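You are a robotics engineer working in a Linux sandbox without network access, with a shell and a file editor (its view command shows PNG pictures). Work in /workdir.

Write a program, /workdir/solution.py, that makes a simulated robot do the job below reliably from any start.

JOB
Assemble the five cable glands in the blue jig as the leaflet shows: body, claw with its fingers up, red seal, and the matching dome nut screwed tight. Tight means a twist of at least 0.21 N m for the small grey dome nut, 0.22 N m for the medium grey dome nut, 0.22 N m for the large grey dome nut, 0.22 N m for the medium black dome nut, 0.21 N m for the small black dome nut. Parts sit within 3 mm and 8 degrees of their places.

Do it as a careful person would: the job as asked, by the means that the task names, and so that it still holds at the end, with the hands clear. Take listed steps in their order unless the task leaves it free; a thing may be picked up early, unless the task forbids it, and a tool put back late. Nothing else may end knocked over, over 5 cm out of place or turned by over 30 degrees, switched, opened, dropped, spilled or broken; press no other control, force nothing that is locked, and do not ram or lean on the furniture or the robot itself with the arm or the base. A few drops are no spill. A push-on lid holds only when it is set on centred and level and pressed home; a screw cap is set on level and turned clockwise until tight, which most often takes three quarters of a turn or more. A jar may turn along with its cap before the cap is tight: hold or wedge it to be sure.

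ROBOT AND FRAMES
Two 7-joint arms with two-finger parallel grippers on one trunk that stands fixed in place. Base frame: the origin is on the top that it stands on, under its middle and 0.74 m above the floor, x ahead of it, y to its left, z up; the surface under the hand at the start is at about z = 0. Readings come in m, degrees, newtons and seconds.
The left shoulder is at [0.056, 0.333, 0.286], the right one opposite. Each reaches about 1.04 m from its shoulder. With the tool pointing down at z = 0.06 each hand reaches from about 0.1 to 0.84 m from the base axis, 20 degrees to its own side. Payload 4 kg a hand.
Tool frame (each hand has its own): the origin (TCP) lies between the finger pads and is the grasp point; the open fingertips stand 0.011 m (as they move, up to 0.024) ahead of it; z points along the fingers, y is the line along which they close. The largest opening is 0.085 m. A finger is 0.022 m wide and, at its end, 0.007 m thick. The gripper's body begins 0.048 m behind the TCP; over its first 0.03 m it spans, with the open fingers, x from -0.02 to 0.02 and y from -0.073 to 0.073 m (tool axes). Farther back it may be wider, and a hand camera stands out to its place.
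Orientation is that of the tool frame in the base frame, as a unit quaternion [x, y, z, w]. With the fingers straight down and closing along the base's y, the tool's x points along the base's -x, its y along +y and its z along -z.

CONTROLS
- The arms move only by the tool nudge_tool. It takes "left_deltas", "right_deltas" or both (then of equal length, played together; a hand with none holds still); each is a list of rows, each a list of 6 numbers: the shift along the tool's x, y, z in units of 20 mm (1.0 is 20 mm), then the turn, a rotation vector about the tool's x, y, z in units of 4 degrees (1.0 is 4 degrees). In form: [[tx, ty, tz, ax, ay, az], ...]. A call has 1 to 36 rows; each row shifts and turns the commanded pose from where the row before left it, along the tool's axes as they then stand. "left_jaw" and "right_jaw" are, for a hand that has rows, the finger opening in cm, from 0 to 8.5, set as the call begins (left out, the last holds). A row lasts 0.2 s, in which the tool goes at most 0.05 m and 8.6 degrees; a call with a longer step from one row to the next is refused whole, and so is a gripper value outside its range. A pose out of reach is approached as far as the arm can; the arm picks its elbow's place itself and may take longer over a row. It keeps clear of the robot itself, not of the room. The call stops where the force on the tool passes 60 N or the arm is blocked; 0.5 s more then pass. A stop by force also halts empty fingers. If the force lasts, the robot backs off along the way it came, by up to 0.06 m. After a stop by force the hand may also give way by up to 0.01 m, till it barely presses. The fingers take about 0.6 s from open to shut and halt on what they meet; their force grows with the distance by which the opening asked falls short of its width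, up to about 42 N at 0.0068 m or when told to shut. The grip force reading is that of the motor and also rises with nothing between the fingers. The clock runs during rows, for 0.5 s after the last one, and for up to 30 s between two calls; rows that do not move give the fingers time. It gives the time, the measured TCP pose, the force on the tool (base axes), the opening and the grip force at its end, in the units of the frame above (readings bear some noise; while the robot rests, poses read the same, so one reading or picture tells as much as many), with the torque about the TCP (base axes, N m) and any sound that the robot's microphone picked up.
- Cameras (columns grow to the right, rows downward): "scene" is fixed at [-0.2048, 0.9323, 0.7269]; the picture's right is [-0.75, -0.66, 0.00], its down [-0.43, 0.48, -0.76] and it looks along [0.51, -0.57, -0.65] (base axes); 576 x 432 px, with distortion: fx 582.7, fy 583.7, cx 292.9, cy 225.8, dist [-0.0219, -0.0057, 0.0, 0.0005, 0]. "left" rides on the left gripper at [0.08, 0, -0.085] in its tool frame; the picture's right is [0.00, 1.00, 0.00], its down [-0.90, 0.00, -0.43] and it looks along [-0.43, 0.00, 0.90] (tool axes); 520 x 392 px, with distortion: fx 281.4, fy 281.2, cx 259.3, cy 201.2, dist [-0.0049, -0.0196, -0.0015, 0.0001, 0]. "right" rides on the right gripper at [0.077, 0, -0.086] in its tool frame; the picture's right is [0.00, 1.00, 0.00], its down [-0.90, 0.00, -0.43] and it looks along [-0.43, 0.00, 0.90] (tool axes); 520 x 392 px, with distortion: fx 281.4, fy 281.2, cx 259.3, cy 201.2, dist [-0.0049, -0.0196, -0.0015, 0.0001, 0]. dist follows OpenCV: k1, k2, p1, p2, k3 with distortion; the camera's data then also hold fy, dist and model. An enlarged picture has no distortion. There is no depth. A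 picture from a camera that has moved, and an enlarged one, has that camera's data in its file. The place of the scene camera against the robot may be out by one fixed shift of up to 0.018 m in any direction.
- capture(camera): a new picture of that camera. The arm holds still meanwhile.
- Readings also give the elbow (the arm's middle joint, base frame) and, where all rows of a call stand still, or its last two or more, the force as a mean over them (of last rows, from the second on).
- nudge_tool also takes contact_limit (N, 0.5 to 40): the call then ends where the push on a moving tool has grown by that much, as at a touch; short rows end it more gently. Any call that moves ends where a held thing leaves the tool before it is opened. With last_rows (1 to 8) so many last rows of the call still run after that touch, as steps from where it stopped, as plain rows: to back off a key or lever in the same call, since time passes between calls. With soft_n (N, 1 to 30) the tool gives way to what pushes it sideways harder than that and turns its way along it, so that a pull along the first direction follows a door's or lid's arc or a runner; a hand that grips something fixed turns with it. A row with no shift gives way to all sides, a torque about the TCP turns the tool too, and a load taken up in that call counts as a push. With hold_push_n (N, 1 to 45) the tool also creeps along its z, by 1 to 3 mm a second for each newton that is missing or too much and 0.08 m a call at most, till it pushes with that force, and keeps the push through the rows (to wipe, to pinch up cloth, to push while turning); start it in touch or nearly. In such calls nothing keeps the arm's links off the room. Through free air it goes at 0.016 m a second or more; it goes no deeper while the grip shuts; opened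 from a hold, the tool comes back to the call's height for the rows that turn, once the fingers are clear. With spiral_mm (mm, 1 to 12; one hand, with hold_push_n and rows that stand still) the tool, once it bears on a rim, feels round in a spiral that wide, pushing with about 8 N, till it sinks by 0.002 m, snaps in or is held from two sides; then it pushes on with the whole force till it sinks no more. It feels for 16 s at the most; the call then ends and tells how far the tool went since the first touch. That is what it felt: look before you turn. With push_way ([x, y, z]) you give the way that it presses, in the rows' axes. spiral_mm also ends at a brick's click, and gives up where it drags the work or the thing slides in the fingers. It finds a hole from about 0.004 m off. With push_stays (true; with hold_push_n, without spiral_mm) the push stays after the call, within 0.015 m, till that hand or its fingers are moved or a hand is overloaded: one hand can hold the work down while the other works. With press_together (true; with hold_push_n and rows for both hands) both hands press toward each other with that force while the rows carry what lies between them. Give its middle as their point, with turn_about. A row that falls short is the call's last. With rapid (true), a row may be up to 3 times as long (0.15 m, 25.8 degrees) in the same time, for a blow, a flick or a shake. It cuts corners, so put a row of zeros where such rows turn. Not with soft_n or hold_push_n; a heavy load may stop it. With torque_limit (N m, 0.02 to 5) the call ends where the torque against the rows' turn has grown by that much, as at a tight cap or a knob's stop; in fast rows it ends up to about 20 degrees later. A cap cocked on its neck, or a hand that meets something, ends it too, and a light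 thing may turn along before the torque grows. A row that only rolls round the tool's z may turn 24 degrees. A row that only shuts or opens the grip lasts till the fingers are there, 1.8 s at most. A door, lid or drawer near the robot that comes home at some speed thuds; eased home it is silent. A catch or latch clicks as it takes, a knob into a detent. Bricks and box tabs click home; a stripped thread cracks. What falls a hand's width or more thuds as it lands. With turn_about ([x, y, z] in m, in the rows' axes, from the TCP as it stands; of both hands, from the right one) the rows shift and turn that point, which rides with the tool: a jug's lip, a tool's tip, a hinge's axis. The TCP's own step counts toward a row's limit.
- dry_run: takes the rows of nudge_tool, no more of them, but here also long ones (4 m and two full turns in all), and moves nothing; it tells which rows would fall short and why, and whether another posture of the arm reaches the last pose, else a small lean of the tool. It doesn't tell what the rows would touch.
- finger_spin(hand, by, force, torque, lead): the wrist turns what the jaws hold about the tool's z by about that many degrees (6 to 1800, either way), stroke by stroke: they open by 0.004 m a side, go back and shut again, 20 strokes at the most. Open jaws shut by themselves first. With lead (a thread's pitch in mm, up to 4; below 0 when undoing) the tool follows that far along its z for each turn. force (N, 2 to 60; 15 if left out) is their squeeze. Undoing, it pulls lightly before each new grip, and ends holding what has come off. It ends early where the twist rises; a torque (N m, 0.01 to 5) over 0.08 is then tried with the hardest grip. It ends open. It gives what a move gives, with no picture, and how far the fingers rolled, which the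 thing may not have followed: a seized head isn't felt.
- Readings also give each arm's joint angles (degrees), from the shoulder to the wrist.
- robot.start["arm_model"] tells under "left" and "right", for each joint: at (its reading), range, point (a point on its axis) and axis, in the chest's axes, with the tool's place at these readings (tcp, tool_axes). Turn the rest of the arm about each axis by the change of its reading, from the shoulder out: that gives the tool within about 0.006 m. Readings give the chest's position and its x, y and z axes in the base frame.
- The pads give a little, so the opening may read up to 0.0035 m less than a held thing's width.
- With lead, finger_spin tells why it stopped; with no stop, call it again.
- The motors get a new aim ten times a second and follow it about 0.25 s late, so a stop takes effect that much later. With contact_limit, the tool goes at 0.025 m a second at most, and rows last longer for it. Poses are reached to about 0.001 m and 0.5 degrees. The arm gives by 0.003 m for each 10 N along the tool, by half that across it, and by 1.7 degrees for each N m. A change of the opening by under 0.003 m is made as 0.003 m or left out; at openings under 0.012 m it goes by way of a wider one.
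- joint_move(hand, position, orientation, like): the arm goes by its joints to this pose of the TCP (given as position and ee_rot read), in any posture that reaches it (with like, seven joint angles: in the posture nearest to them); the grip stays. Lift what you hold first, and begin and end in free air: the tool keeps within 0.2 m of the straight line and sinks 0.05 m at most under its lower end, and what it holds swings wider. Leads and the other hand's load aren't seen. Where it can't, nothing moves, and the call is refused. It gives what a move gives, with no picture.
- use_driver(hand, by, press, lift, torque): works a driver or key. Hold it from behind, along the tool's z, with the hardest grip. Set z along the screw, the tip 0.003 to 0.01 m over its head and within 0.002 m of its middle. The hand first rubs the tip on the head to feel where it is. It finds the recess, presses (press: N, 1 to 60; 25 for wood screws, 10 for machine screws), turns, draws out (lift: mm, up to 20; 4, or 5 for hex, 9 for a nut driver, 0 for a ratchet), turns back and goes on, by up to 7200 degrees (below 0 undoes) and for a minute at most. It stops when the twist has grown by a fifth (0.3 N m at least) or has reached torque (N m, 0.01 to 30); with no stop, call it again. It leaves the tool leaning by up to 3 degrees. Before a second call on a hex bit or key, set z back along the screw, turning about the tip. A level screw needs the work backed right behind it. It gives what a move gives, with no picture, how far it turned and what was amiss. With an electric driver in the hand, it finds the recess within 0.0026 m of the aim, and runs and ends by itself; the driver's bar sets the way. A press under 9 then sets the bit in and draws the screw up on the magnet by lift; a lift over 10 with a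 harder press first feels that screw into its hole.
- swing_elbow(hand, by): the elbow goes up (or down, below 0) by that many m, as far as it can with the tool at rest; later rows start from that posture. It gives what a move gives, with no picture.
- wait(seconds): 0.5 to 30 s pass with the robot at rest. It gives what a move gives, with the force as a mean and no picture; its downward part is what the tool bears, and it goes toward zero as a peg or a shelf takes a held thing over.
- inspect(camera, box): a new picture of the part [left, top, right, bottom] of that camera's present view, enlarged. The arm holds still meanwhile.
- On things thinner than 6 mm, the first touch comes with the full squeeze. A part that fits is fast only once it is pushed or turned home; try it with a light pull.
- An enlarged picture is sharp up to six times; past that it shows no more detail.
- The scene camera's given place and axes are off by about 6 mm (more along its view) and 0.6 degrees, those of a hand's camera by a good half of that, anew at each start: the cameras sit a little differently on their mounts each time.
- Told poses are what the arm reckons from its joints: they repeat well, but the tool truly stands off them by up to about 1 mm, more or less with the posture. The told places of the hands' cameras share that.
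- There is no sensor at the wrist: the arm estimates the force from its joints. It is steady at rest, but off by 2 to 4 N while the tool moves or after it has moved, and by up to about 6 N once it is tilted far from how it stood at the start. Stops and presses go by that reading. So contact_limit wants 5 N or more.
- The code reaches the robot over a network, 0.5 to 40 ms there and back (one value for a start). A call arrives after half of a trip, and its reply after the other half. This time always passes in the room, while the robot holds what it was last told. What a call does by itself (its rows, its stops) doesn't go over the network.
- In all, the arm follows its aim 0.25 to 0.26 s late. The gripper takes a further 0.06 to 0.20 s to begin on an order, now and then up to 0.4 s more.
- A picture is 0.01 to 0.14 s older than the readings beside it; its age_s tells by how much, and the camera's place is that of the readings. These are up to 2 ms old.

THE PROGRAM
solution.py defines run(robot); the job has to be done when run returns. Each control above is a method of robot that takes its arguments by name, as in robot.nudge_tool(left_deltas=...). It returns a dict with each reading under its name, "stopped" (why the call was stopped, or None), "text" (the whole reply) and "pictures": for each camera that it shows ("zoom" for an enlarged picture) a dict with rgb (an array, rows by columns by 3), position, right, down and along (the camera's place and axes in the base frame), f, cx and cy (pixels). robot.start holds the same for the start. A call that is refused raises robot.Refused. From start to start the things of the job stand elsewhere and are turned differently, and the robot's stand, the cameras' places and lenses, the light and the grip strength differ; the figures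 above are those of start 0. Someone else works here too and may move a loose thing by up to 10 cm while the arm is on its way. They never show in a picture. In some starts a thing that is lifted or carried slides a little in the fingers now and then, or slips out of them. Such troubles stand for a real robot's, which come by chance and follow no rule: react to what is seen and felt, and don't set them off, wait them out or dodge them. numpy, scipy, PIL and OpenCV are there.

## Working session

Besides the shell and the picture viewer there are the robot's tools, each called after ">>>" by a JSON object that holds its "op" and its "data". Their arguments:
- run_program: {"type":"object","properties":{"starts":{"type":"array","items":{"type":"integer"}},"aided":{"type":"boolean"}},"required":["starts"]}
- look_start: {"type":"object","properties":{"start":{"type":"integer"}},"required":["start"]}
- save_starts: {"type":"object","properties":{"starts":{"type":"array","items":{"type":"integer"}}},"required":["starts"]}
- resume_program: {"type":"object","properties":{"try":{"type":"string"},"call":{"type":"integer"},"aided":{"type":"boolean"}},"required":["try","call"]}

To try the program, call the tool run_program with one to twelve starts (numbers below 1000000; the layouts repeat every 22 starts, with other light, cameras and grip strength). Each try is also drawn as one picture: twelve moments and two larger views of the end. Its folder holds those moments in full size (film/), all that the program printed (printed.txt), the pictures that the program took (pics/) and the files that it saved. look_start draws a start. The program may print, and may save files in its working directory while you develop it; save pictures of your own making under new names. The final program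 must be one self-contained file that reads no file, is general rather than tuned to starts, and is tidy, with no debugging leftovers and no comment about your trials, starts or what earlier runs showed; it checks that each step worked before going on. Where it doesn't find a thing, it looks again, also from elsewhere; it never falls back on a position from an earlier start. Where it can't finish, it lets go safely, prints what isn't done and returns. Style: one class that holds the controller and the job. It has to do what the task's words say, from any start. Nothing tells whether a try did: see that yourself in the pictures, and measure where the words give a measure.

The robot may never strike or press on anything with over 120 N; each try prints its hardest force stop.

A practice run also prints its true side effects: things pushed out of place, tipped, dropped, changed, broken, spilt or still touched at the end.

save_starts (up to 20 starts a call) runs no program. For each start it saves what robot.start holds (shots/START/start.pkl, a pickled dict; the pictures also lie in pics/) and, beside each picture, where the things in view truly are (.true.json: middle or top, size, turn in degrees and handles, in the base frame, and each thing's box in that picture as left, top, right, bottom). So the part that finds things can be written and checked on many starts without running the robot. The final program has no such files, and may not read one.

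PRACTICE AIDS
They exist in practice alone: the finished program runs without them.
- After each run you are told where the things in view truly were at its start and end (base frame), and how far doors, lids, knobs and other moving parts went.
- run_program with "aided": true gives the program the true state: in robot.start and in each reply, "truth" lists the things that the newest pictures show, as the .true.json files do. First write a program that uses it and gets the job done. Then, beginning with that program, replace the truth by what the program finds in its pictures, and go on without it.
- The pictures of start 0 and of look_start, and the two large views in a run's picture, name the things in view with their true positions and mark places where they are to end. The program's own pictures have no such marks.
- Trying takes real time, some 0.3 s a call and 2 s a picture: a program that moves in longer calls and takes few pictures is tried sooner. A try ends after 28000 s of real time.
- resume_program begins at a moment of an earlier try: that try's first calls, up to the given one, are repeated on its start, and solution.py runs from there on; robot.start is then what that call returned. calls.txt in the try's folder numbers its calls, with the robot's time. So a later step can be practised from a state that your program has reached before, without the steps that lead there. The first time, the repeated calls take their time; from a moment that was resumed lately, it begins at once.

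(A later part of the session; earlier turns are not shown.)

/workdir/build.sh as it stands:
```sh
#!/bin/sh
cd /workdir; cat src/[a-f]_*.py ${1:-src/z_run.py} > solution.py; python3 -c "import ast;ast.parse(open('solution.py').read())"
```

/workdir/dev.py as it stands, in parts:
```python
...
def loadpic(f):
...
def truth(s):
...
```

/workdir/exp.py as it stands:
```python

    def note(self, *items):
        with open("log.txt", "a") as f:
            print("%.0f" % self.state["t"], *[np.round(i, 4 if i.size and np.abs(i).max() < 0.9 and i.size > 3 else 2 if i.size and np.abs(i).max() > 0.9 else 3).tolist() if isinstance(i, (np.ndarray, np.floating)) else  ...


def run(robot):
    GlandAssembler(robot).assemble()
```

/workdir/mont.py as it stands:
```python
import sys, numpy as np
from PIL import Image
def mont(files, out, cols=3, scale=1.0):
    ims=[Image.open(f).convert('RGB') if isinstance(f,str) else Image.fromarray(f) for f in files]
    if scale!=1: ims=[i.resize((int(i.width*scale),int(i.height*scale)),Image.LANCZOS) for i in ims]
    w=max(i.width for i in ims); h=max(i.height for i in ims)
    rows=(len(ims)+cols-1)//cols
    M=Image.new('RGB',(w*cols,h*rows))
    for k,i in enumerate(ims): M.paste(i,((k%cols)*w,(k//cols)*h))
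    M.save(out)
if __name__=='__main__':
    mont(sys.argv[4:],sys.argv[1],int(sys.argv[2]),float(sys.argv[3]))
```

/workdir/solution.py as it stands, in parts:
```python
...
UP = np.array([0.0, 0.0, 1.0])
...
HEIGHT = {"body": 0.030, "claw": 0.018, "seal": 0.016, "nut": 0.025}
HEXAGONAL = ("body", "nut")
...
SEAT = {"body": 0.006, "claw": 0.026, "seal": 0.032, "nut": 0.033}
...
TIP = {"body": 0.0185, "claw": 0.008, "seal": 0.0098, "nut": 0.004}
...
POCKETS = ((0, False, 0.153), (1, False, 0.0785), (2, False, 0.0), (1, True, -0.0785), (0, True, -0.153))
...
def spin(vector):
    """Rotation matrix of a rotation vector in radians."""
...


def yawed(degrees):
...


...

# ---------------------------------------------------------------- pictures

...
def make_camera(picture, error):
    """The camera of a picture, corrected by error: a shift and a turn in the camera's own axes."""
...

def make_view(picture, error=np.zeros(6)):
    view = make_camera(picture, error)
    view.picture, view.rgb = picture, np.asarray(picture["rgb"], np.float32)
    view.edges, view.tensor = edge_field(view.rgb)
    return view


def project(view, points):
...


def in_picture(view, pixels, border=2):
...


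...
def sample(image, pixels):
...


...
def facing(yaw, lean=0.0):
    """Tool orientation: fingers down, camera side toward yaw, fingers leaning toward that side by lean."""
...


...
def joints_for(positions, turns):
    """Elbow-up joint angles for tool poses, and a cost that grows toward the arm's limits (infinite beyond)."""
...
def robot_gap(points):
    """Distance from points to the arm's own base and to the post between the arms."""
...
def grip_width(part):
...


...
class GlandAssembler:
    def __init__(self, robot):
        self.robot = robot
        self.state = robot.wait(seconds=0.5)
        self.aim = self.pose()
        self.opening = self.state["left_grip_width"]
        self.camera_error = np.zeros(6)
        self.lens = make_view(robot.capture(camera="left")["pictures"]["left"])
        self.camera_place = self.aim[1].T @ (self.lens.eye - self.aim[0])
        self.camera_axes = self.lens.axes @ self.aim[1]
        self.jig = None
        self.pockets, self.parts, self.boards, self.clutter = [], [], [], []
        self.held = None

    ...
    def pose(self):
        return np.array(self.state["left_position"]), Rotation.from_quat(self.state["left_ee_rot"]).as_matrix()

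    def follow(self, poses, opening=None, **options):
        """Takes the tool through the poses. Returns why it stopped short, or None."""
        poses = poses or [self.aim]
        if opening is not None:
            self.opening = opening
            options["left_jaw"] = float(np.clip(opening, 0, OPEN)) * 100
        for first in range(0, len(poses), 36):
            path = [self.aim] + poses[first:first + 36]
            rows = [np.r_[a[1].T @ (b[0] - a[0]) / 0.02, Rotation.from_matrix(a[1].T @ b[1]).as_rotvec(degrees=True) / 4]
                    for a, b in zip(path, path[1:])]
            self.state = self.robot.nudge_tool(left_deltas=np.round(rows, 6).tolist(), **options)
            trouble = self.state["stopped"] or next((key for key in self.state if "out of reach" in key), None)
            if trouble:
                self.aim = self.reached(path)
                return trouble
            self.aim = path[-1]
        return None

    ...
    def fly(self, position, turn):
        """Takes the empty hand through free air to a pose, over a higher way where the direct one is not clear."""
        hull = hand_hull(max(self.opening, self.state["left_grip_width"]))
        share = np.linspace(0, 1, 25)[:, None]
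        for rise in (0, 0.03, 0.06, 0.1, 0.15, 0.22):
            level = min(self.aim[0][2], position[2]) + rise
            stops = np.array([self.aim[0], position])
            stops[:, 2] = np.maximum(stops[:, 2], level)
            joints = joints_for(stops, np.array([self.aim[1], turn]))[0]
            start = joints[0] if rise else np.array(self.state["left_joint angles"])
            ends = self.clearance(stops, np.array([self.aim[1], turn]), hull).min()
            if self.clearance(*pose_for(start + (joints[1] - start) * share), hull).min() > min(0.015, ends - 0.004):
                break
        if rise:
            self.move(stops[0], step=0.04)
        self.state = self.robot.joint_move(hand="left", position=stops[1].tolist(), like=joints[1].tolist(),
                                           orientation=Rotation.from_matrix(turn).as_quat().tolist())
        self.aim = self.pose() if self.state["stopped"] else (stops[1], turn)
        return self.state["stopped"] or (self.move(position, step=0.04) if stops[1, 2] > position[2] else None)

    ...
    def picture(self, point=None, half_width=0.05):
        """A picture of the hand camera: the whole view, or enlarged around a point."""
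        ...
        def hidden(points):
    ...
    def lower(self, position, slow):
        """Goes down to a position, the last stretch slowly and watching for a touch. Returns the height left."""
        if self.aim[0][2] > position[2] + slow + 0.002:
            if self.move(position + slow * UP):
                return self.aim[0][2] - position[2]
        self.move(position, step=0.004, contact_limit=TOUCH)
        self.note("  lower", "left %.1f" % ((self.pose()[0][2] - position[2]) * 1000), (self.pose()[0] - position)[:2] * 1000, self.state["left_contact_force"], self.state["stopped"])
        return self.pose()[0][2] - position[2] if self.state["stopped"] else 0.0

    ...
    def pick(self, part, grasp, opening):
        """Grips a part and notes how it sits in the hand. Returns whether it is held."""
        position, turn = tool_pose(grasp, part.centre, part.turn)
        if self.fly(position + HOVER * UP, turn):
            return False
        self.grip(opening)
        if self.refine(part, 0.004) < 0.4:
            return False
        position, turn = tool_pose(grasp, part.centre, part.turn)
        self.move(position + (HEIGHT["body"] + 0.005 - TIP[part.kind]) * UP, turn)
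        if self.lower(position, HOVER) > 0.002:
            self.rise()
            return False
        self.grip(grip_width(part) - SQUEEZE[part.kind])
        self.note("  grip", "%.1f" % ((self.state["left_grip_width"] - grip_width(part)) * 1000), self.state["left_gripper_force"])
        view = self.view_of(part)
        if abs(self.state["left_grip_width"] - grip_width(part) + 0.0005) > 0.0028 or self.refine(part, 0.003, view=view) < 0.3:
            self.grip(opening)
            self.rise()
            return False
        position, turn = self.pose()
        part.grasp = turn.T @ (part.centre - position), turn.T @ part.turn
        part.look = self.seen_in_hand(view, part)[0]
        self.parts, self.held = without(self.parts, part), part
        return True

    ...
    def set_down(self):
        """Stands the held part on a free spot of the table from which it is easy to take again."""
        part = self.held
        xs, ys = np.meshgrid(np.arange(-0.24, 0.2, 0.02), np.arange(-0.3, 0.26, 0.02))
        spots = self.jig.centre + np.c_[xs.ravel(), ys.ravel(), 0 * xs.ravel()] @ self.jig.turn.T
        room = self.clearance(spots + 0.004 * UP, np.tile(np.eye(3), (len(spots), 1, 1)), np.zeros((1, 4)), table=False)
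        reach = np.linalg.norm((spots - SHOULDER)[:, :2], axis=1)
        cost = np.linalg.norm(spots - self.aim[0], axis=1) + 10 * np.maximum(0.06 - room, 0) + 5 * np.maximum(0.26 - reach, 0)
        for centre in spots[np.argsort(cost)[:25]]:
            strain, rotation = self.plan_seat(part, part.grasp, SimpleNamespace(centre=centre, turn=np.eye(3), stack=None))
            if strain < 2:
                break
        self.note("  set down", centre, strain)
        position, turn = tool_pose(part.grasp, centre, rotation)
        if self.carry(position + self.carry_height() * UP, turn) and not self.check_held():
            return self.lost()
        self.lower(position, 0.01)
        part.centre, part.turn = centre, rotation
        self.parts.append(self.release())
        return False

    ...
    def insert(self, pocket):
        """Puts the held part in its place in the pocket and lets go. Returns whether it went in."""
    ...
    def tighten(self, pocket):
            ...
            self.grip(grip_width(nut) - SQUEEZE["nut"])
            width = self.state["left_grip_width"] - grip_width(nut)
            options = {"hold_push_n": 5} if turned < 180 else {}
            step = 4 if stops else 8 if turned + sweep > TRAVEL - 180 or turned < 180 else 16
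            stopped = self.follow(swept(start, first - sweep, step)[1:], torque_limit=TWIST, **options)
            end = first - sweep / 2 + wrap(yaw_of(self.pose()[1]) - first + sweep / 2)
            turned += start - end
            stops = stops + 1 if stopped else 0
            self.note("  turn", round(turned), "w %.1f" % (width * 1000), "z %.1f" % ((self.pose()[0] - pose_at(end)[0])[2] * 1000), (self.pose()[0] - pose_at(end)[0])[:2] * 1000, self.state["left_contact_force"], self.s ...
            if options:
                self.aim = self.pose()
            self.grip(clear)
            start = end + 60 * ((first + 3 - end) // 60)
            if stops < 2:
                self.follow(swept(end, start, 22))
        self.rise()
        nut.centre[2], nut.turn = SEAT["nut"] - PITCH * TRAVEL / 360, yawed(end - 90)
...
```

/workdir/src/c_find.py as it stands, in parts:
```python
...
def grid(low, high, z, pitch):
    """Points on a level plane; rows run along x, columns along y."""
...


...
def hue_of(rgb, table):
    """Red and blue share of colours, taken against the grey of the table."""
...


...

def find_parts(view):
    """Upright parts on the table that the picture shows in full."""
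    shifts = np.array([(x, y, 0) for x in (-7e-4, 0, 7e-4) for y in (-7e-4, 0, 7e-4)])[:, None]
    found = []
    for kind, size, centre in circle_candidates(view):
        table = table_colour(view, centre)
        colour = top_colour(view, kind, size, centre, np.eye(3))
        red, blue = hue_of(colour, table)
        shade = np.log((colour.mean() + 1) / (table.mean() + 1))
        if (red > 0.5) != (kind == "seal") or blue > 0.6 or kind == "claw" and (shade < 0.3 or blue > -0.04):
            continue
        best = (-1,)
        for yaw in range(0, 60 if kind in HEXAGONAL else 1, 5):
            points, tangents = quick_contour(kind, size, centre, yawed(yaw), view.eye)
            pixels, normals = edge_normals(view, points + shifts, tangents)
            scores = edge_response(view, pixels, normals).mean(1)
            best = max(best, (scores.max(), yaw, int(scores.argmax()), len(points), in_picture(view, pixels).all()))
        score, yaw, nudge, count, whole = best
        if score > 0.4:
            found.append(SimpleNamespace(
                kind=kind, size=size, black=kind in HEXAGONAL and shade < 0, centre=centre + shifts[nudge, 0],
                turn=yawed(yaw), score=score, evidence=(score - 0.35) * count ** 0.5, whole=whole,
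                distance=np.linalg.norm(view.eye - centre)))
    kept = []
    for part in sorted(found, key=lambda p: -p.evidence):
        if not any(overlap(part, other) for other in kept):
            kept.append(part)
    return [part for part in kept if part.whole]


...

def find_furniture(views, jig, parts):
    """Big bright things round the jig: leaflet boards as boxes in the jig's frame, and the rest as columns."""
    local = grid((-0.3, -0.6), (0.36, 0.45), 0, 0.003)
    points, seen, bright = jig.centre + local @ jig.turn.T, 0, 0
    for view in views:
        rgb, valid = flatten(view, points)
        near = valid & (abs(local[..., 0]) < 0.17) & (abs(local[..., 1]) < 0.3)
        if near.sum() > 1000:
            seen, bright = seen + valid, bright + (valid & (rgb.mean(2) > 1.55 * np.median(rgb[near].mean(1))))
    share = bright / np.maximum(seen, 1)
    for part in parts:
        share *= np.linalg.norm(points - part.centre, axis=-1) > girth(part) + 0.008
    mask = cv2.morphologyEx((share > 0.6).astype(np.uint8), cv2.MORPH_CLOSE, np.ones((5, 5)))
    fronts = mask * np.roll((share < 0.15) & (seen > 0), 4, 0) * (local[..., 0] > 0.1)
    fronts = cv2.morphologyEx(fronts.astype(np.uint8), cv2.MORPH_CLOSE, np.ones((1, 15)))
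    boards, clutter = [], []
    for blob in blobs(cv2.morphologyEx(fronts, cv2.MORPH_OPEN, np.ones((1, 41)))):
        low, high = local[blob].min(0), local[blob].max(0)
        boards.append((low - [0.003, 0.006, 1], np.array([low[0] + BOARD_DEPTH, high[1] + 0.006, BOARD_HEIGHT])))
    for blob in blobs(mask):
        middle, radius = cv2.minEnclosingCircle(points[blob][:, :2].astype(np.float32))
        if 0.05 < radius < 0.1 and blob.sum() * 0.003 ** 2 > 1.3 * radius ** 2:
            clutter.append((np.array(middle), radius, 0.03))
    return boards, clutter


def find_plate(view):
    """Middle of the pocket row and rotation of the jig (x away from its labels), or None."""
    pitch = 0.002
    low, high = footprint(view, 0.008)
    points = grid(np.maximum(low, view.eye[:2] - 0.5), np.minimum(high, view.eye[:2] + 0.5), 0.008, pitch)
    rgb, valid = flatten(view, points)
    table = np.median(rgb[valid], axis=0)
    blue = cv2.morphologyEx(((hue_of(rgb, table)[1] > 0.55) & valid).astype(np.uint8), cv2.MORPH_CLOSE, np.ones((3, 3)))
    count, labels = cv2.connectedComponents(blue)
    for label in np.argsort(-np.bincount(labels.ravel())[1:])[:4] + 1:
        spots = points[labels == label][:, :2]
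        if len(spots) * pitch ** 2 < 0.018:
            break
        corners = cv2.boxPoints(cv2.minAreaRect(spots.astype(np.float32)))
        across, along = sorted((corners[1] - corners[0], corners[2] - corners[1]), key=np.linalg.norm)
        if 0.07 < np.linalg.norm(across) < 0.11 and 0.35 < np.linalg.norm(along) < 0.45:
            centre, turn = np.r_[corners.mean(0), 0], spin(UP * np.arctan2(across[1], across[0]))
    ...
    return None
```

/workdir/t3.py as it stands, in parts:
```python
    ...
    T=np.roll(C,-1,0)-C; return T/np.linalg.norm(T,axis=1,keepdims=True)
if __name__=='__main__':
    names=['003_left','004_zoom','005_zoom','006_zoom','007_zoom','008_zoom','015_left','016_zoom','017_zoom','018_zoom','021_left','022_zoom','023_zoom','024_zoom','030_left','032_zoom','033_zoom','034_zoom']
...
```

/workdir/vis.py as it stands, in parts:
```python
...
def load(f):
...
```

```bash
cd /workdir && sed -i "s/black=kind in HEXAGONAL and shade < 0,/black=bool(kind in HEXAGONAL and shade < 0),/" src/c_find.py && ./build.sh exp.py && python3 -c "
import json,glob
for s in (0,13): print(s,[ (t['name'],t.get('centre')) for f in glob.glob(f'/workdir/shots/{s}/pics/*scene.true.json') for t in json.load(open(f))['things'] if 'gland' not in t['name'] and 'claw' not in t['name'] and 'seal' not in t['name']], json.load(open(glob.glob(f'/workdir/shots/{s}/pics/*scene.true.json')[0])).keys())
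"; cat > mock.py <<'EOF'
"""Kinematic stand-in for the robot with vision replaced by the truth; only for catching logic errors."""
import sys, json, glob, time, os, traceback
import numpy as np
from types import SimpleNamespace as NS
from scipy.spatial.transform import Rotation as Rot
import dev
S={}; exec(compile(open('/workdir/solution.py').read(),'/workdir/solution.py','exec'),S); globals().update({k:v for k,v in S.items() if not k.startswith('__')})
JIG=json.load(open('/workdir/jigs.json'))
def layout(s):
    J=np.r_[JIG[str(s)],0]; P=[NS(kind=t.kind,size=t.size,black=t.black,centre=np.r_[t.xy,0],turn=yawed(t.yaw)) for t in dev.truth(s)]
    if os.path.exists(f'/workdir/layouts/{s}.json'):
        P=[NS(kind=k,size=z,black=b,centre=np.r_[x,y,0],turn=yawed(a)) for k,z,b,x,y,a in json.load(open(f'/workdir/layouts/{s}.json'))]
    rng=np.random.default_rng(s)
    for kind in HEIGHT:
        need=[(z,b and kind in HEXAGONAL) for z,b,_ in POCKETS]
        for p in P:
            if p.kind==kind: need.remove((p.size,p.black))
        for z,b in need:
            while True:
                c=J+[rng.uniform(-0.25,0.16),rng.uniform(-0.28,0.28),0]
                if (abs(c-J)[0]>0.08 or abs(c-J)[1]>0.24) and all(np.linalg.norm(c-p.centre)>0.06 for p in P) and robot_gap(c[None])[0]>0.04: break
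            P.append(NS(kind=kind,size=z,black=b,centre=c,turn=yawed(rng.uniform(0,60))))
    return J,P
class Robot:
    class Refused(Exception): pass
    def __init__(s,start):
        s.J,s.parts=layout(start); s.p=np.array([0.2067,0.7817,0.306]); s.R=facing(180); s.w=0.085; s.t=0; s.held=None; s.calls=0; s.pics=0; s.nut=None; s.start={}
    def reply(s,stopped=None):
        s.calls+=1
        q,c=joints_for(s.p[None],s.R[None])
        return {'t':s.t,'left_position':s.p.tolist(),'left_ee_rot':Rot.from_matrix(s.R).as_quat().tolist(),'left_grip_width':s.w,'left_gripper_force':20,'left_joint angles':q[0].tolist(),'stopped':stopped,'left_contact_force':[0,0,0],'left_ft_torque':[0,0,0],'text':''}
    def wait(s,seconds): s.t+=seconds; return s.reply()
    def pic(s):
        s.pics+=1; s.t+=0.3
        return dict(rgb=np.zeros((392,520,3),'u1')[:392,:520],position=s.p+s.R@[0.08,0,-0.085],right=s.R[:,1],down=s.R@[-0.903,0,-0.43],along=s.R@[-0.43,0,0.903],f=281.4,cx=259.3,cy=201.2)
    def capture(s,camera): return {'pictures':{'left':s.pic()}}
    def inspect(s,camera,box):
        assert 0<=box[0]<box[2]<=520 and 0<=box[1]<box[3]<=392, box
        p=s.pic(); k=520/(box[2]-box[0]); p.update(f=281.4*k,cx=(259.3-box[0])*k,cy=(201.2-box[1])*k); return {'pictures':{'zoom':p}}
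    def sync(s):
        if s.held: s.held.centre,s.held.turn=s.p+s.R@s.g[0],s.R@s.g[1]
    def joint_move(s,hand,position,orientation,like):
        s.t+=2.5
        if hand=='left': s.p,s.R=np.array(position),Rot.from_quat(orientation).as_matrix(); s.sync(); assert np.isfinite(joints_for(s.p[None],s.R[None])[1][0]),'unreachable'
        return s.reply()
    def nudge_tool(s,left_deltas,left_jaw=None,contact_limit=None,torque_limit=None,hold_push_n=None):
        assert 1<=len(left_deltas)<=36; s.t+=0.5
        if left_jaw is not None:
            w=left_jaw/100; assert 0<=w<=0.085; s.t+=0.6
            if w>s.w:
                if s.held:
                    p=s.held; on=abs(p.centre-s.J)[0]<0.01 and abs(p.centre-s.J)[1]<0.17
                    p.centre=p.centre*[1,1,0]+UP*(SEAT[p.kind] if on else 0)
                s.held=None; s.w=w
            else:
                tip=s.p+s.R[:,2]*0.02; near=[p for p in s.parts if np.linalg.norm(p.centre+UP*(TIP[p.kind]+0.004)-tip)<0.016 and w<grip_width(p)]
                if near:
                    s.held=p=max(near,key=grip_width); s.w=grip_width(p); s.g=s.R.T@(p.centre-s.p),s.R.T@p.turn
                else: s.w=w
        for r in np.array(left_deltas):
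            d,a=r[:3]*0.02,r[3:]*4
            assert np.linalg.norm(d)<=0.05 and np.linalg.norm(a)<=(24 if np.abs(r[:5]).max()<1e-5 else 8.6),r
            s.p=s.p+s.R@d; s.R=s.R@spin(np.radians(a)); s.t+=max(0.2,np.linalg.norm(d)/0.025 if contact_limit else 0); s.sync()
            if not np.isfinite(joints_for(s.p[None],s.R[None])[1][0]): print('   out of reach',s.p.round(3),joints_for(s.p[None],s.R[None])[0].round())
            if torque_limit and s.held:
                s.held.turned=getattr(s.held,'turned',0)+np.linalg.norm(a)
                if s.held.turned>1465: return s.reply('twist')
        return s.reply()
def play(start):
    r=Robot(start); G=S['GlandAssembler']
    def view(picture,error=np.zeros(6)):
        v=make_camera(picture,error); v.picture=picture; v.rgb=picture['rgb']; return v
    S['make_view']=view
    S['fit']=lambda view,outline,centre,turn,freedoms,hidden=None:(hidden and hidden(centre[None]+[[0,0,0.01]]),(centre.copy(),turn.copy(),0.8))[1]
    S['find_plate']=lambda v:NS(centre=r.J,turn=np.eye(3))
    S['find_parts']=lambda v:[NS(kind=p.kind,size=p.size,black=p.black,centre=p.centre.copy(),turn=p.turn.copy(),score=0.8,evidence=3,whole=True,distance=np.linalg.norm(v.eye-p.centre)) for p in r.parts if p.centre[2]<0.001 and in_picture(v,project(v,p.centre[None]),25)[0]]
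    S['find_furniture']=lambda *a:([(np.array([0.208,-0.208,-1]),np.array([0.41,0.235,0.27])),(np.array([0.176,-0.6,-1]),np.array([0.38,-0.358,0.27]))],[(r.J[:2]+[-0.018,-0.378],0.077,0.03)])
    if os.path.exists('log.txt'): os.remove('log.txt')
    t=time.time(); S['run'](r); L=open('log.txt').read()
    print(start,'placed',sum(p.centre[2]>0.001 for p in r.parts),'tight',sum(getattr(p,'turned',0)>1465 for p in r.parts),'t',round(r.t),'calls',r.calls,'pics',r.pics,'staged',L.count('set down'),'cpu',round(time.time()-t),[l for l in L.split('\n') if 'FAILED' in l],flush=True)
if __name__=='__main__':
    os.makedirs('/tmp/mock%s'%sys.argv[1],exist_ok=True); os.chdir('/tmp/mock%s'%sys.argv[1])
    for a in sys.argv[1:]:
        try: play(int(a))
        except Exception: print(a,traceback.format_exc()[-900:])
EOF
python3 - <<'EOF'
import sys; sys.path.insert(0,'/workdir')
from dev import *
J={}
for s in range(22):
    d=json.load(open(glob.glob(f'/workdir/shots/{s}/pics/*scene.true.json')[0]))
    if s==0: print({k:(v if k!='things' else 0) for k,v in d.items()})
    v=make_view(loadpic(glob.glob(f'/workdir/shots/{s}/pics/*scene.png')[0])); 
    P=grid((0.1,0),(0.45,0.8),0.01,0.003); rgb=sample(v.rgb,project(v,P)); m=hue_of(rgb,np.median(rgb.reshape(-1,3),0))[1]>0.6
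    q=P[m]; J[s]=[float(np.median(q[:,0])),float(np.quantile(q[:,1],0.99)-0.195)]
print({k:np.round(v,3).tolist() for k,v in J.items()})
EOF
```

```text
0 [('small grey dome nut', [0.423, 0.501, 0.012]), ('medium grey dome nut', [0.458, 0.252, 0.012]), ('large grey dome nut', [0.437, 0.332, 0.012])] dict_keys(['time_s', 'things'])
13 [('small grey dome nut', [0.341, 0.595, 0.012]), ('medium grey dome nut', [0.397, 0.347, 0.012]), ('large grey dome nut', [0.164, 0.546, 0.012])] dict_keys(['time_s', 'things'])
{'time_s': 0.0, 'things': 0}
{0: [0.28, 0.378], 1: [0.304, 0.435], 2: [0.304, 0.492], 3: [0.295, 0.309], 4: [0.271, 0.403], 5: [0.274, 0.438], 6: [0.313, 0.45], 7: [0.286, 0.294], 8: [0.277, 0.294], 9: [0.277, 0.378], 10: [0.301, 0.396], 11: [0.295, 0.204], 12: [0.316, 0.27], 13: [0.229, 0.435], 14: [0.295, 0.492], 15: [0.283, 0.474], 16: [0.301, 0.294], 17: [0.286, 0.498], 18: [0.304, 0.498], 19: [0.289, 0.486], 20: [0.292, 0.501], 21: [0.286, 0.507]}
```

```bash
cd /workdir && python3 - <<'EOF'
import json
y={0:.394,1:.444,2:.494,3:.294,4:.394,5:.444,6:.444,7:.294,8:.294,9:.394,10:.394,11:.294,12:.294,13:.444,14:.494,15:.494,16:.294,17:.494,18:.494,19:.494,20:.494,21:.494}
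json.dump({s:[0.242 if s==13 else 0.292,v] for s,v in y.items()},open('jigs.json','w'))
EOF
timeout 500 python3 mock.py 0 13
```

```text
0 placed 20 tight 5 t 967 calls 516 pics 169 staged 2 cpu 6 []
13 placed 18 tight 4 t 1084 calls 530 pics 230 staged 1 cpu 7 ['524 FAILED seal 1 True']
```

```bash
cd /workdir && grep -v "refine\|lower\|grip\|held\|turn \|seated" /tmp/mock0/log.txt | cut -c1-150 | sed -n 3,200p | grep -v "^[0-9]* look" | awk '{printf "%s | ", $0} /DONE|FAILED/{print ""}' | cut -c1-330
```

```text
13 adjust [0.0, 0.0, 0.0] [0.0, 0.0, 0.0] [0.242, 0.444] 0.0 | 16 adjust [0.0, 0.0, 0.0] [0.0, 0.0, 0.0] [0.242, 0.444] 0.0 | 20 adjust [0.0, 0.0, 0.0] [0.0, 0.0, 0.0] [0.242, 0.444] 0.0 | 23 adjust [0.0, 0.0, 0.0] [0.0, 0.0, 0.0] [0.242, 0.444] 0.0 | 51 survey body0(0.311,0.233):0.80 body0b(0.374,0.240):0.80 body1(0.297,0.665):
74   plan ('0.43', 0.014, np.True_, 0) | 82   carry 0 1 6 gap 0.026 | 90 DONE body 1 False | 
93   plan ('0.97', 0.014, np.True_, -12) | 101   carry 0 1 7 gap 0.017 | 109 DONE body 1 True | 
112   plan ('0.53', 0.014, np.True_, 0) | 120   carry 0 1 13 gap 0.012 | 130 DONE body 0 False | 
133   plan ('0.89', 0.014, np.True_, -12) | 141   carry 0 1 6 gap 0.026 | 149 DONE body 0 True | 
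152   plan ('0.36', 0.014, np.True_, -12) | 160   carry 0 1 13 gap 0.012 | 170 DONE claw 2 False | 
173   plan ('0.02', 0.014, np.True_, 0) | 181   carry 0 1 6 gap 0.020 | 189 DONE claw 1 False | 
192   plan ('0.41', 0.014, np.True_, -12) | 200   carry 0 1 13 gap 0.020 | 210 DONE claw 1 True | 
213   plan ('10.25', 0.014, False, -30) | 221   set down [0.002, 0.584, 0.0] 0.003 | 221   carry 0 1 5 gap 0.060 | 230   plan ('0.01', 0.014, np.True_, 0) | 239   carry 0 1 5 gap 0.020 | 247 DONE claw 0 False | 
250   plan ('0.40', 0.014, np.True_, -12) | 258   carry 0 1 18 gap 0.012 | 268 DONE claw 0 True | 
271   plan ('1.09', 0.014, np.True_, -20) | 279   carry 0 1 11 gap 0.012 | 289 DONE seal 2 False | 
297   plan ('0.36', 0.014, np.True_, -12) | 305   carry 0 1 6 gap 0.025 | 314 DONE seal 1 False | 
373 survey nut0(0.341,0.595):0.80 nut0b(0.399,0.181):0.80 nut1b(0.393,0.465):0.80 nut1(0.397,0.347):0.80 nut2(0.164,0.546):0.80 seal0(0.325,0.310):0.8 | 373 furniture [[[0.21, -0.21, -1.0], [0.41, 0.24, 0.27]], [[0.18, -0.6, -1.0], [0.38, -0.36, 0.27]]] [(array([0.224, 0.066]), 0.077)] | 431 survey nut0(0.341,0.595):0.80 nut0b(0
527   plan ('0.30', 0.014, np.True_, 0) | 535   carry 0 1 10 gap 0.012 | 544 DONE seal 0 False | 
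547   plan ('1.01', 0.014, np.True_, -20) | 555   carry 0 1 10 gap 0.021 | 564 DONE seal 0 True | 
567   plan ('1.10', 0.014, np.True_, -20) | 576   carry 0 1 19 gap 0.016 | 587   stroke (np.float64(3.3511750029770955), -12, np.float64(90.0), 120) | 720 DONE nut 2 False | 
723   plan ('0.09', 0.014, np.True_, 0) | 731   carry 0 1 10 gap 0.016 | 741   stroke (np.float64(2.074228039382753), 0, np.float64(-255.00000000000003), 180) | 825 DONE nut 1 False | 
828   plan ('0.11', 0.014, np.True_, 0) | 836   carry 0 1 5 gap 0.016 | 845   stroke (np.float64(2.0523992740846695), 0, np.float64(120.0), 180) | 929 DONE nut 0 False | 
932   plan ('0.47', 0.014, np.True_, -12) | 940   carry 0 1 8 gap 0.016 | 950   stroke (np.float64(4.458363008086534), -18, np.float64(45.0), 120) | 1083 DONE nut 0 True | 
```

>>> {"op": "run_program", "data": {"starts": [0,8,21]}}

```text
start 0: the program ran to its end; ended at 1414 s after 1115 calls; force stops 0; side effects: none; picture: runs/020_start0/film.png
truly, at the start (base frame, m): small grey gland body middle [0.185, 0.403, 0.015], turned 48.0 degrees; small claw middle [0.1, 0.531, 0.009], turned -14.0 degrees; medium grey gland body middle [0.169, 0.605, 0.015], turned -150.0 degrees; medium claw middle [0.456, 0.448, 0.009], turned 67.0 degrees; large grey gland body middle [0.386, 0.438, 0.015], turned -180.0 degrees; large claw middle [0.376, 0.592, 0.009], turned 58.0 degrees; large seal middle [0.175, 0.47, 0.008], turned -10.0 degrees; medium black gland body middle [0.08, 0.443, 0.015], turned -177.0 degrees; medium claw middle [0.391, 0.68, 0.009], turned -180.0 degrees; medium seal middle [0.29, 0.676, 0.008], turned 175.0 degrees; small black gland body middle [0.356, 0.16, 0.015], turned 173.0 degrees; small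 claw middle [0.473, 0.585, 0.009], turned 82.0 degrees; small seal middle [0.399, 0.256, 0.008], turned 162.0 degrees; small grey dome nut middle [0.423, 0.501, 0.012], turned -88.0 degrees; medium grey dome nut middle [0.458, 0.252, 0.012], turned -168.0 degrees; large grey dome nut middle [0.437, 0.332, 0.012], turned -177.0 degrees
truly, at the end (base frame, m): small grey gland body middle [0.292, 0.549, 0.021], turned 88.0 degrees; small claw middle [0.292, 0.241, 0.035], turned -121.0 degrees; small seal middle [0.293, 0.55, 0.04], turned 22.0 degrees; medium grey gland body middle [0.292, 0.472, 0.021], turned 150.0 degrees; medium claw middle [0.288, 0.318, 0.043], turned 70.0 degrees; medium seal middle [0.114, 0.261, 0.008], turned 128.0 degrees; large grey gland body middle [0.292, 0.395, 0.021], turned 151.0 degrees; large claw middle [0.292, 0.395, 0.035], turned 28.0 degrees; large seal middle [0.293, 0.396, 0.04], turned -37.0 degrees; medium black gland body middle [0.293, 0.318, 0.024], turned 90.0 degrees; medium claw middle [0.293, 0.473, 0.035], turned 158.0 degrees; medium seal middle [0.293, 0.473, 0.04], turned 138.0 degrees; small black gland body middle [0.292, 0.241, 0.021], turned -150.0 degrees; small seal middle [0.292, 0.241, 0.04], turned 148.0 degrees; small grey dome nut middle [0.292, 0.549, 0.04], turned -88.0 degrees; medium grey dome nut middle [0.292, 0.472, 0.04], turned 154.0 degrees

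start 8: the program ran to its end; ended at 1134 s after 765 calls; force stops 0; side effects: none; picture: runs/020_start8/film.png
truly, at the start (base frame, m): small grey gland body middle [0.402, 0.231, 0.015], turned -127.0 degrees; small claw middle [0.428, 0.46, 0.009], turned 167.0 degrees; small seal middle [0.142, 0.434, 0.008], turned -65.0 degrees; medium grey gland body middle [0.164, 0.562, 0.015], turned 75.0 degrees; medium claw middle [0.379, 0.414, 0.009], turned -157.0 degrees; medium seal middle [0.345, 0.072, 0.008], turned 42.0 degrees; large grey gland body middle [0.019, 0.21, 0.015], turned -60.0 degrees; large claw middle [0.39, 0.33, 0.009], turned 91.0 degrees; large seal middle [0.546, -0.016, 0.008], turned 44.0 degrees; medium black gland body middle [0.239, 0.08, 0.015], turned -77.0 degrees; medium claw middle [0.446, 0.534, 0.009], turned 25.0 degrees; medium seal middle [0.096, 0.478, 0.008], turned 179.0 degrees; small black gland body middle [0.201, 0.208, 0.015], turned 63.0 degrees; small claw middle [0.359, 0.481, 0.009], turned 104.0 degrees; small grey dome nut middle [0.196, 0.446, 0.012], turned 72.0 degrees; medium grey dome nut middle [0.415, 0.127, 0.012], turned -93.0 degrees
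truly, at the end (base frame, m): small grey gland body middle [0.292, 0.449, 0.021], turned -92.0 degrees; small seal middle [0.258, 0.179, 0.014], turned -160.0 degrees; medium grey gland body middle [0.292, 0.372, 0.021], turned 30.0 degrees; medium seal middle [0.294, 0.372, 0.04], turned 75.0 degrees; large grey gland body middle [0.403, 0.26, 0.023], turned 41.0 degrees; large claw middle [0.403, 0.261, 0.009], turned 44.0 degrees; large seal middle [0.427, 0.377, 0.008], turned 82.0 degrees; medium black gland body middle [0.292, 0.218, 0.021], turned -32.0 degrees; medium seal middle [0.294, 0.218, 0.04], turned 64.0 degrees; small black gland body middle [0.292, 0.141, 0.021], turned 90.0 degrees; small claw middle [0.294, 0.139, 0.041], turned 44.0 degrees; small seal middle [0.293, 0.449, 0.04], turned -27.0 degrees; small grey dome nut middle [0.292, 0.449, 0.04], turned 19.0 degrees; medium grey dome nut middle [0.292, 0.372, 0.04], turned -47.0 degrees; large grey dome nut middle [0.19, 0.356, 0.012], turned 179.0 degrees; medium black dome nut middle [0.292, 0.218, 0.04], turned 27.0 degrees

start 21: the program ran to its end; ended at 1218 s after 825 calls; force stops 0; side effects: none; picture: runs/020_start21/film.png
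truly, at the start (base frame, m): small grey gland body middle [0.215, 0.618, 0.015], turned 47.0 degrees; small claw middle [0.489, 0.738, 0.009], turned -109.0 degrees; small seal middle [0.368, 0.353, 0.008], turned 113.0 degrees; medium grey gland body middle [0.409, 0.666, 0.015], turned 82.0 degrees; medium claw middle [0.163, 0.331, 0.009], turned 71.0 degrees; large grey gland body middle [0.369, 0.463, 0.015], turned 15.0 degrees; large claw middle [0.034, 0.722, 0.009], turned 47.0 degrees; large seal middle [0.129, 0.544, 0.008], turned -16.0 degrees; medium black gland body middle [0.386, 0.784, 0.015], turned 140.0 degrees; medium claw middle [0.113, 0.647, 0.009], turned 161.0 degrees; medium seal middle [0.101, 0.475, 0.008], turned 68.0 degrees; small black gland body middle [0.51, 0.229, 0.015], turned -119.0 degrees; small claw middle [0.044, 0.662, 0.009], turned 139.0 degrees; small grey dome nut middle [0.253, 0.774, 0.012], turned 147.0 degrees; medium grey dome nut middle [0.427, 0.36, 0.012], turned 143.0 degrees; large grey dome nut middle [0.452, 0.467, 0.012], turned -95.0 degrees
truly, at the end (base frame, m): small grey gland body middle [0.292, 0.649, 0.021], turned 29.0 degrees; small claw middle [0.293, 0.649, 0.035], turned -156.0 degrees; small seal middle [0.292, 0.65, 0.04], turned 154.0 degrees; medium grey gland body middle [0.292, 0.572, 0.021], turned 89.0 degrees; medium claw middle [0.291, 0.418, 0.035], turned 99.0 degrees; medium seal middle [0.291, 0.571, 0.04], turned -170.0 degrees; large grey gland body middle [0.292, 0.495, 0.021], turned 30.0 degrees; large claw middle [0.291, 0.495, 0.035], turned -15.0 degrees; large seal middle [0.291, 0.494, 0.04], turned -64.0 degrees; medium black gland body middle [0.292, 0.418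, 0.021], turned 90.0 degrees; medium claw middle [0.291, 0.571, 0.035], turned 126.0 degrees; medium seal middle [0.291, 0.417, 0.04], turned 7.0 degrees; small black gland body middle [0.292, 0.341, 0.021], turned -32.0 degrees; small seal middle [0.293, 0.34, 0.04], turned 100.0 degrees; small grey dome nut middle [0.292, 0.649, 0.04], turned 104.0 degrees; medium grey dome nut middle [0.292, 0.572, 0.04], turned 164.0 degrees
```

```bash
cd /workdir; cut -c1-190 runs/020_start21/log.txt | sed 's/np.float64//g; s/np.True_/T/g' | sed -n 7,75p
```

```text
69 survey body0b(0.510,0.229):0.81 body0(0.214,0.618):0.87 body1(0.407,0.666):0.90 body1b(0.385,0.784):0.77 body1b(0.360,0.253):0.60 body2(0.367,0.463):0.92 claw0(0.489,0.738):0.77 claw0(0.0
69 furniture [[[0.18, -0.61, -1.0], [0.38, -0.36, 0.27]], [[0.21, -0.22, -1.0], [0.41, 0.22, 0.27]], [[0.21, -0.57, -1.0], [0.42, -0.39, 0.27]], [[0.27, -0.19, -1.0], [0.47, -0.06, 0.27]]] [
75 look body 2 [0.367, 0.463] body2:0.86
75   plan ('0.25', 0.014, T, 0)
78   refine body score 0.72 [0.205, 0.632] yaw -0.0
80   lower left -0.3 [-0.083, -0.056] [1.5, -0.2, 3.1] None
82   grip -0.5 21.0
82   refine body score 0.68 [-0.463, -0.105] yaw -0.2
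82   carry 0 1 4 gap 0.020
84   held score 0.56 [-0.249, -0.0, 0.621] [-0.0, -0.562, 0.0] w -0.5
84   refine pocket score 0.77 [0.16, -0.004] yaw 0.0
87   lower left -0.5 [0.046, -0.132] [-0.8, 1.6, 1.4] None
89   refine body score 0.74 [0.051, 0.398] yaw 0.2
89   seated body 2 score 0.74 off 0.4 tilt [-1.36, 0.27, -0.19] 0.74
89 DONE body 2 False
92 look body 1 [0.407, 0.666] body1:0.83
92   plan ('0.34', 0.014, T, 0)
94   refine body score 0.74 [0.193, -0.056] yaw 2.1
96   lower left 0.4 [-0.124, 0.442] [-2.5, 2.0, 1.7] None
98   grip -1.0 21.3
98   refine body score 0.62 [-0.372, 0.423] yaw 0.2
98   carry 0 1 7 gap 0.018
101   held score 0.50 [-0.9, -0.0, 1.19] [-0.0, -0.875, 0.0] w -1.0
101   refine pocket score 0.80 [-0.24, 0.013] yaw 0.0
104   lower left 2.5 [-0.059, -0.46] [-1.3, 0.4, 1.5] stopped in row 5 (left hand): the force on the tool changed by as much as was asked; the commanded pose now lies on the row's line, as f
104   carry 0 1 2 gap 0.018
106   held score 0.56 [1.74, -0.0, -0.9] [0.0, 2.9, 0.0] w -1.0
106   refine pocket score 0.80 [0.422, -0.12] yaw 0.0
109   lower left 3.8 [-0.351, 0.041] [0.0, 1.2, 0.7] stopped in row 5 (left hand): the force on the tool changed by as much as was asked; the commanded pose now lies on the row's line, as fa
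109   carry 0 1 2 gap 0.018
110   held score 0.56 [0.633, -0.0, 0.033] [0.0, 1.42, -0.0] w -1.0
110   refine pocket score 0.80 [-0.131, 0.085] yaw 0.0
114   lower left -0.2 [-0.82, -0.743] [-0.2, -0.7, -0.4] None
116   refine body score 0.76 [-0.354, 0.195] yaw 0.8
116   seated body 1 score 0.76 off 0.4 tilt [0.071, -0.058, -0.828] 0.74
116 DONE body 1 False
118 look body 1 [0.385, 0.784] body1b:0.83
118   plan ('0.72', 0.014, T, -12)
123   refine body score 0.63 [-0.067, -0.03] yaw 0.3
126   lower left -0.2 [-0.011, -0.178] [-1.9, 1.5, -0.1] None
127   grip -1.0 21.2
127   refine body score 0.61 [-0.133, 0.344] yaw 0.0
127   carry 0 1 14 gap 0.012
131   held score 0.54 [-2.31, 0.0, 1.99] [-0.0, -1.21, -0.0] w -1.7
131   refine pocket score 0.68 [0.091, 0.115] yaw 0.0
135   lower left 3.2 [-0.33, -0.3] [-0.9, 1.4, 3.2] stopped in row 5 (left hand): the force on the tool changed by as much as was asked; the commanded pose now lies on the row's line, as far
135   carry 0 1 2 gap 0.026
136   held score 0.51 [0.32, -0.0, 0.071] [-0.0, 0.398, -0.0] w -1.7
136   refine pocket score 0.68 [-0.017, -0.125] yaw 0.0
140   lower left 2.7 [-0.013, 0.025] [0.6, 0.2, 8.0] None
142   refine body score 0.60 [-0.455, 0.409] yaw 0.7
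142   seated body 1 score 0.60 off 0.6 tilt [-0.087, -0.725, -0.716] 0.56
142 DONE body 1 True
145 look body 0 [0.214, 0.618] body0:0.83
145   plan ('0.43', 0.014, T, 0)
148   refine body score 0.76 [0.05, 0.515] yaw 1.6
150   lower left -0.3 [0.13, 0.159] [0.3, 0.2, 2.3] None
152   grip -0.8 21.1
152   refine body score 0.61 [-0.156, 0.048] yaw 1.3
152   carry 0 1 3 gap 0.021
154   held score 0.67 [-0.241, 0.0, 0.244] [-0.0, -0.21, -0.0] w -0.8
154   refine pocket score 0.78 [0.126, 0.014] yaw 0.0
157   lower left -0.5 [-0.356, -0.372] [-1.4, 0.7, 0.8] None
159   refine body score 0.72 [-0.499, -0.025] yaw 0.5
159   seated body 0 score 0.72 off 0.5 tilt [-0.308, 0.078, -0.454] 0.73
159 DONE body 0 False
163 look body 0 [0.51, 0.229] body0b:0.70
163   plan ('1.01', 0.014, T, -12)
170   refine body score 0.63 [0.519, -0.617] yaw 0.6
```

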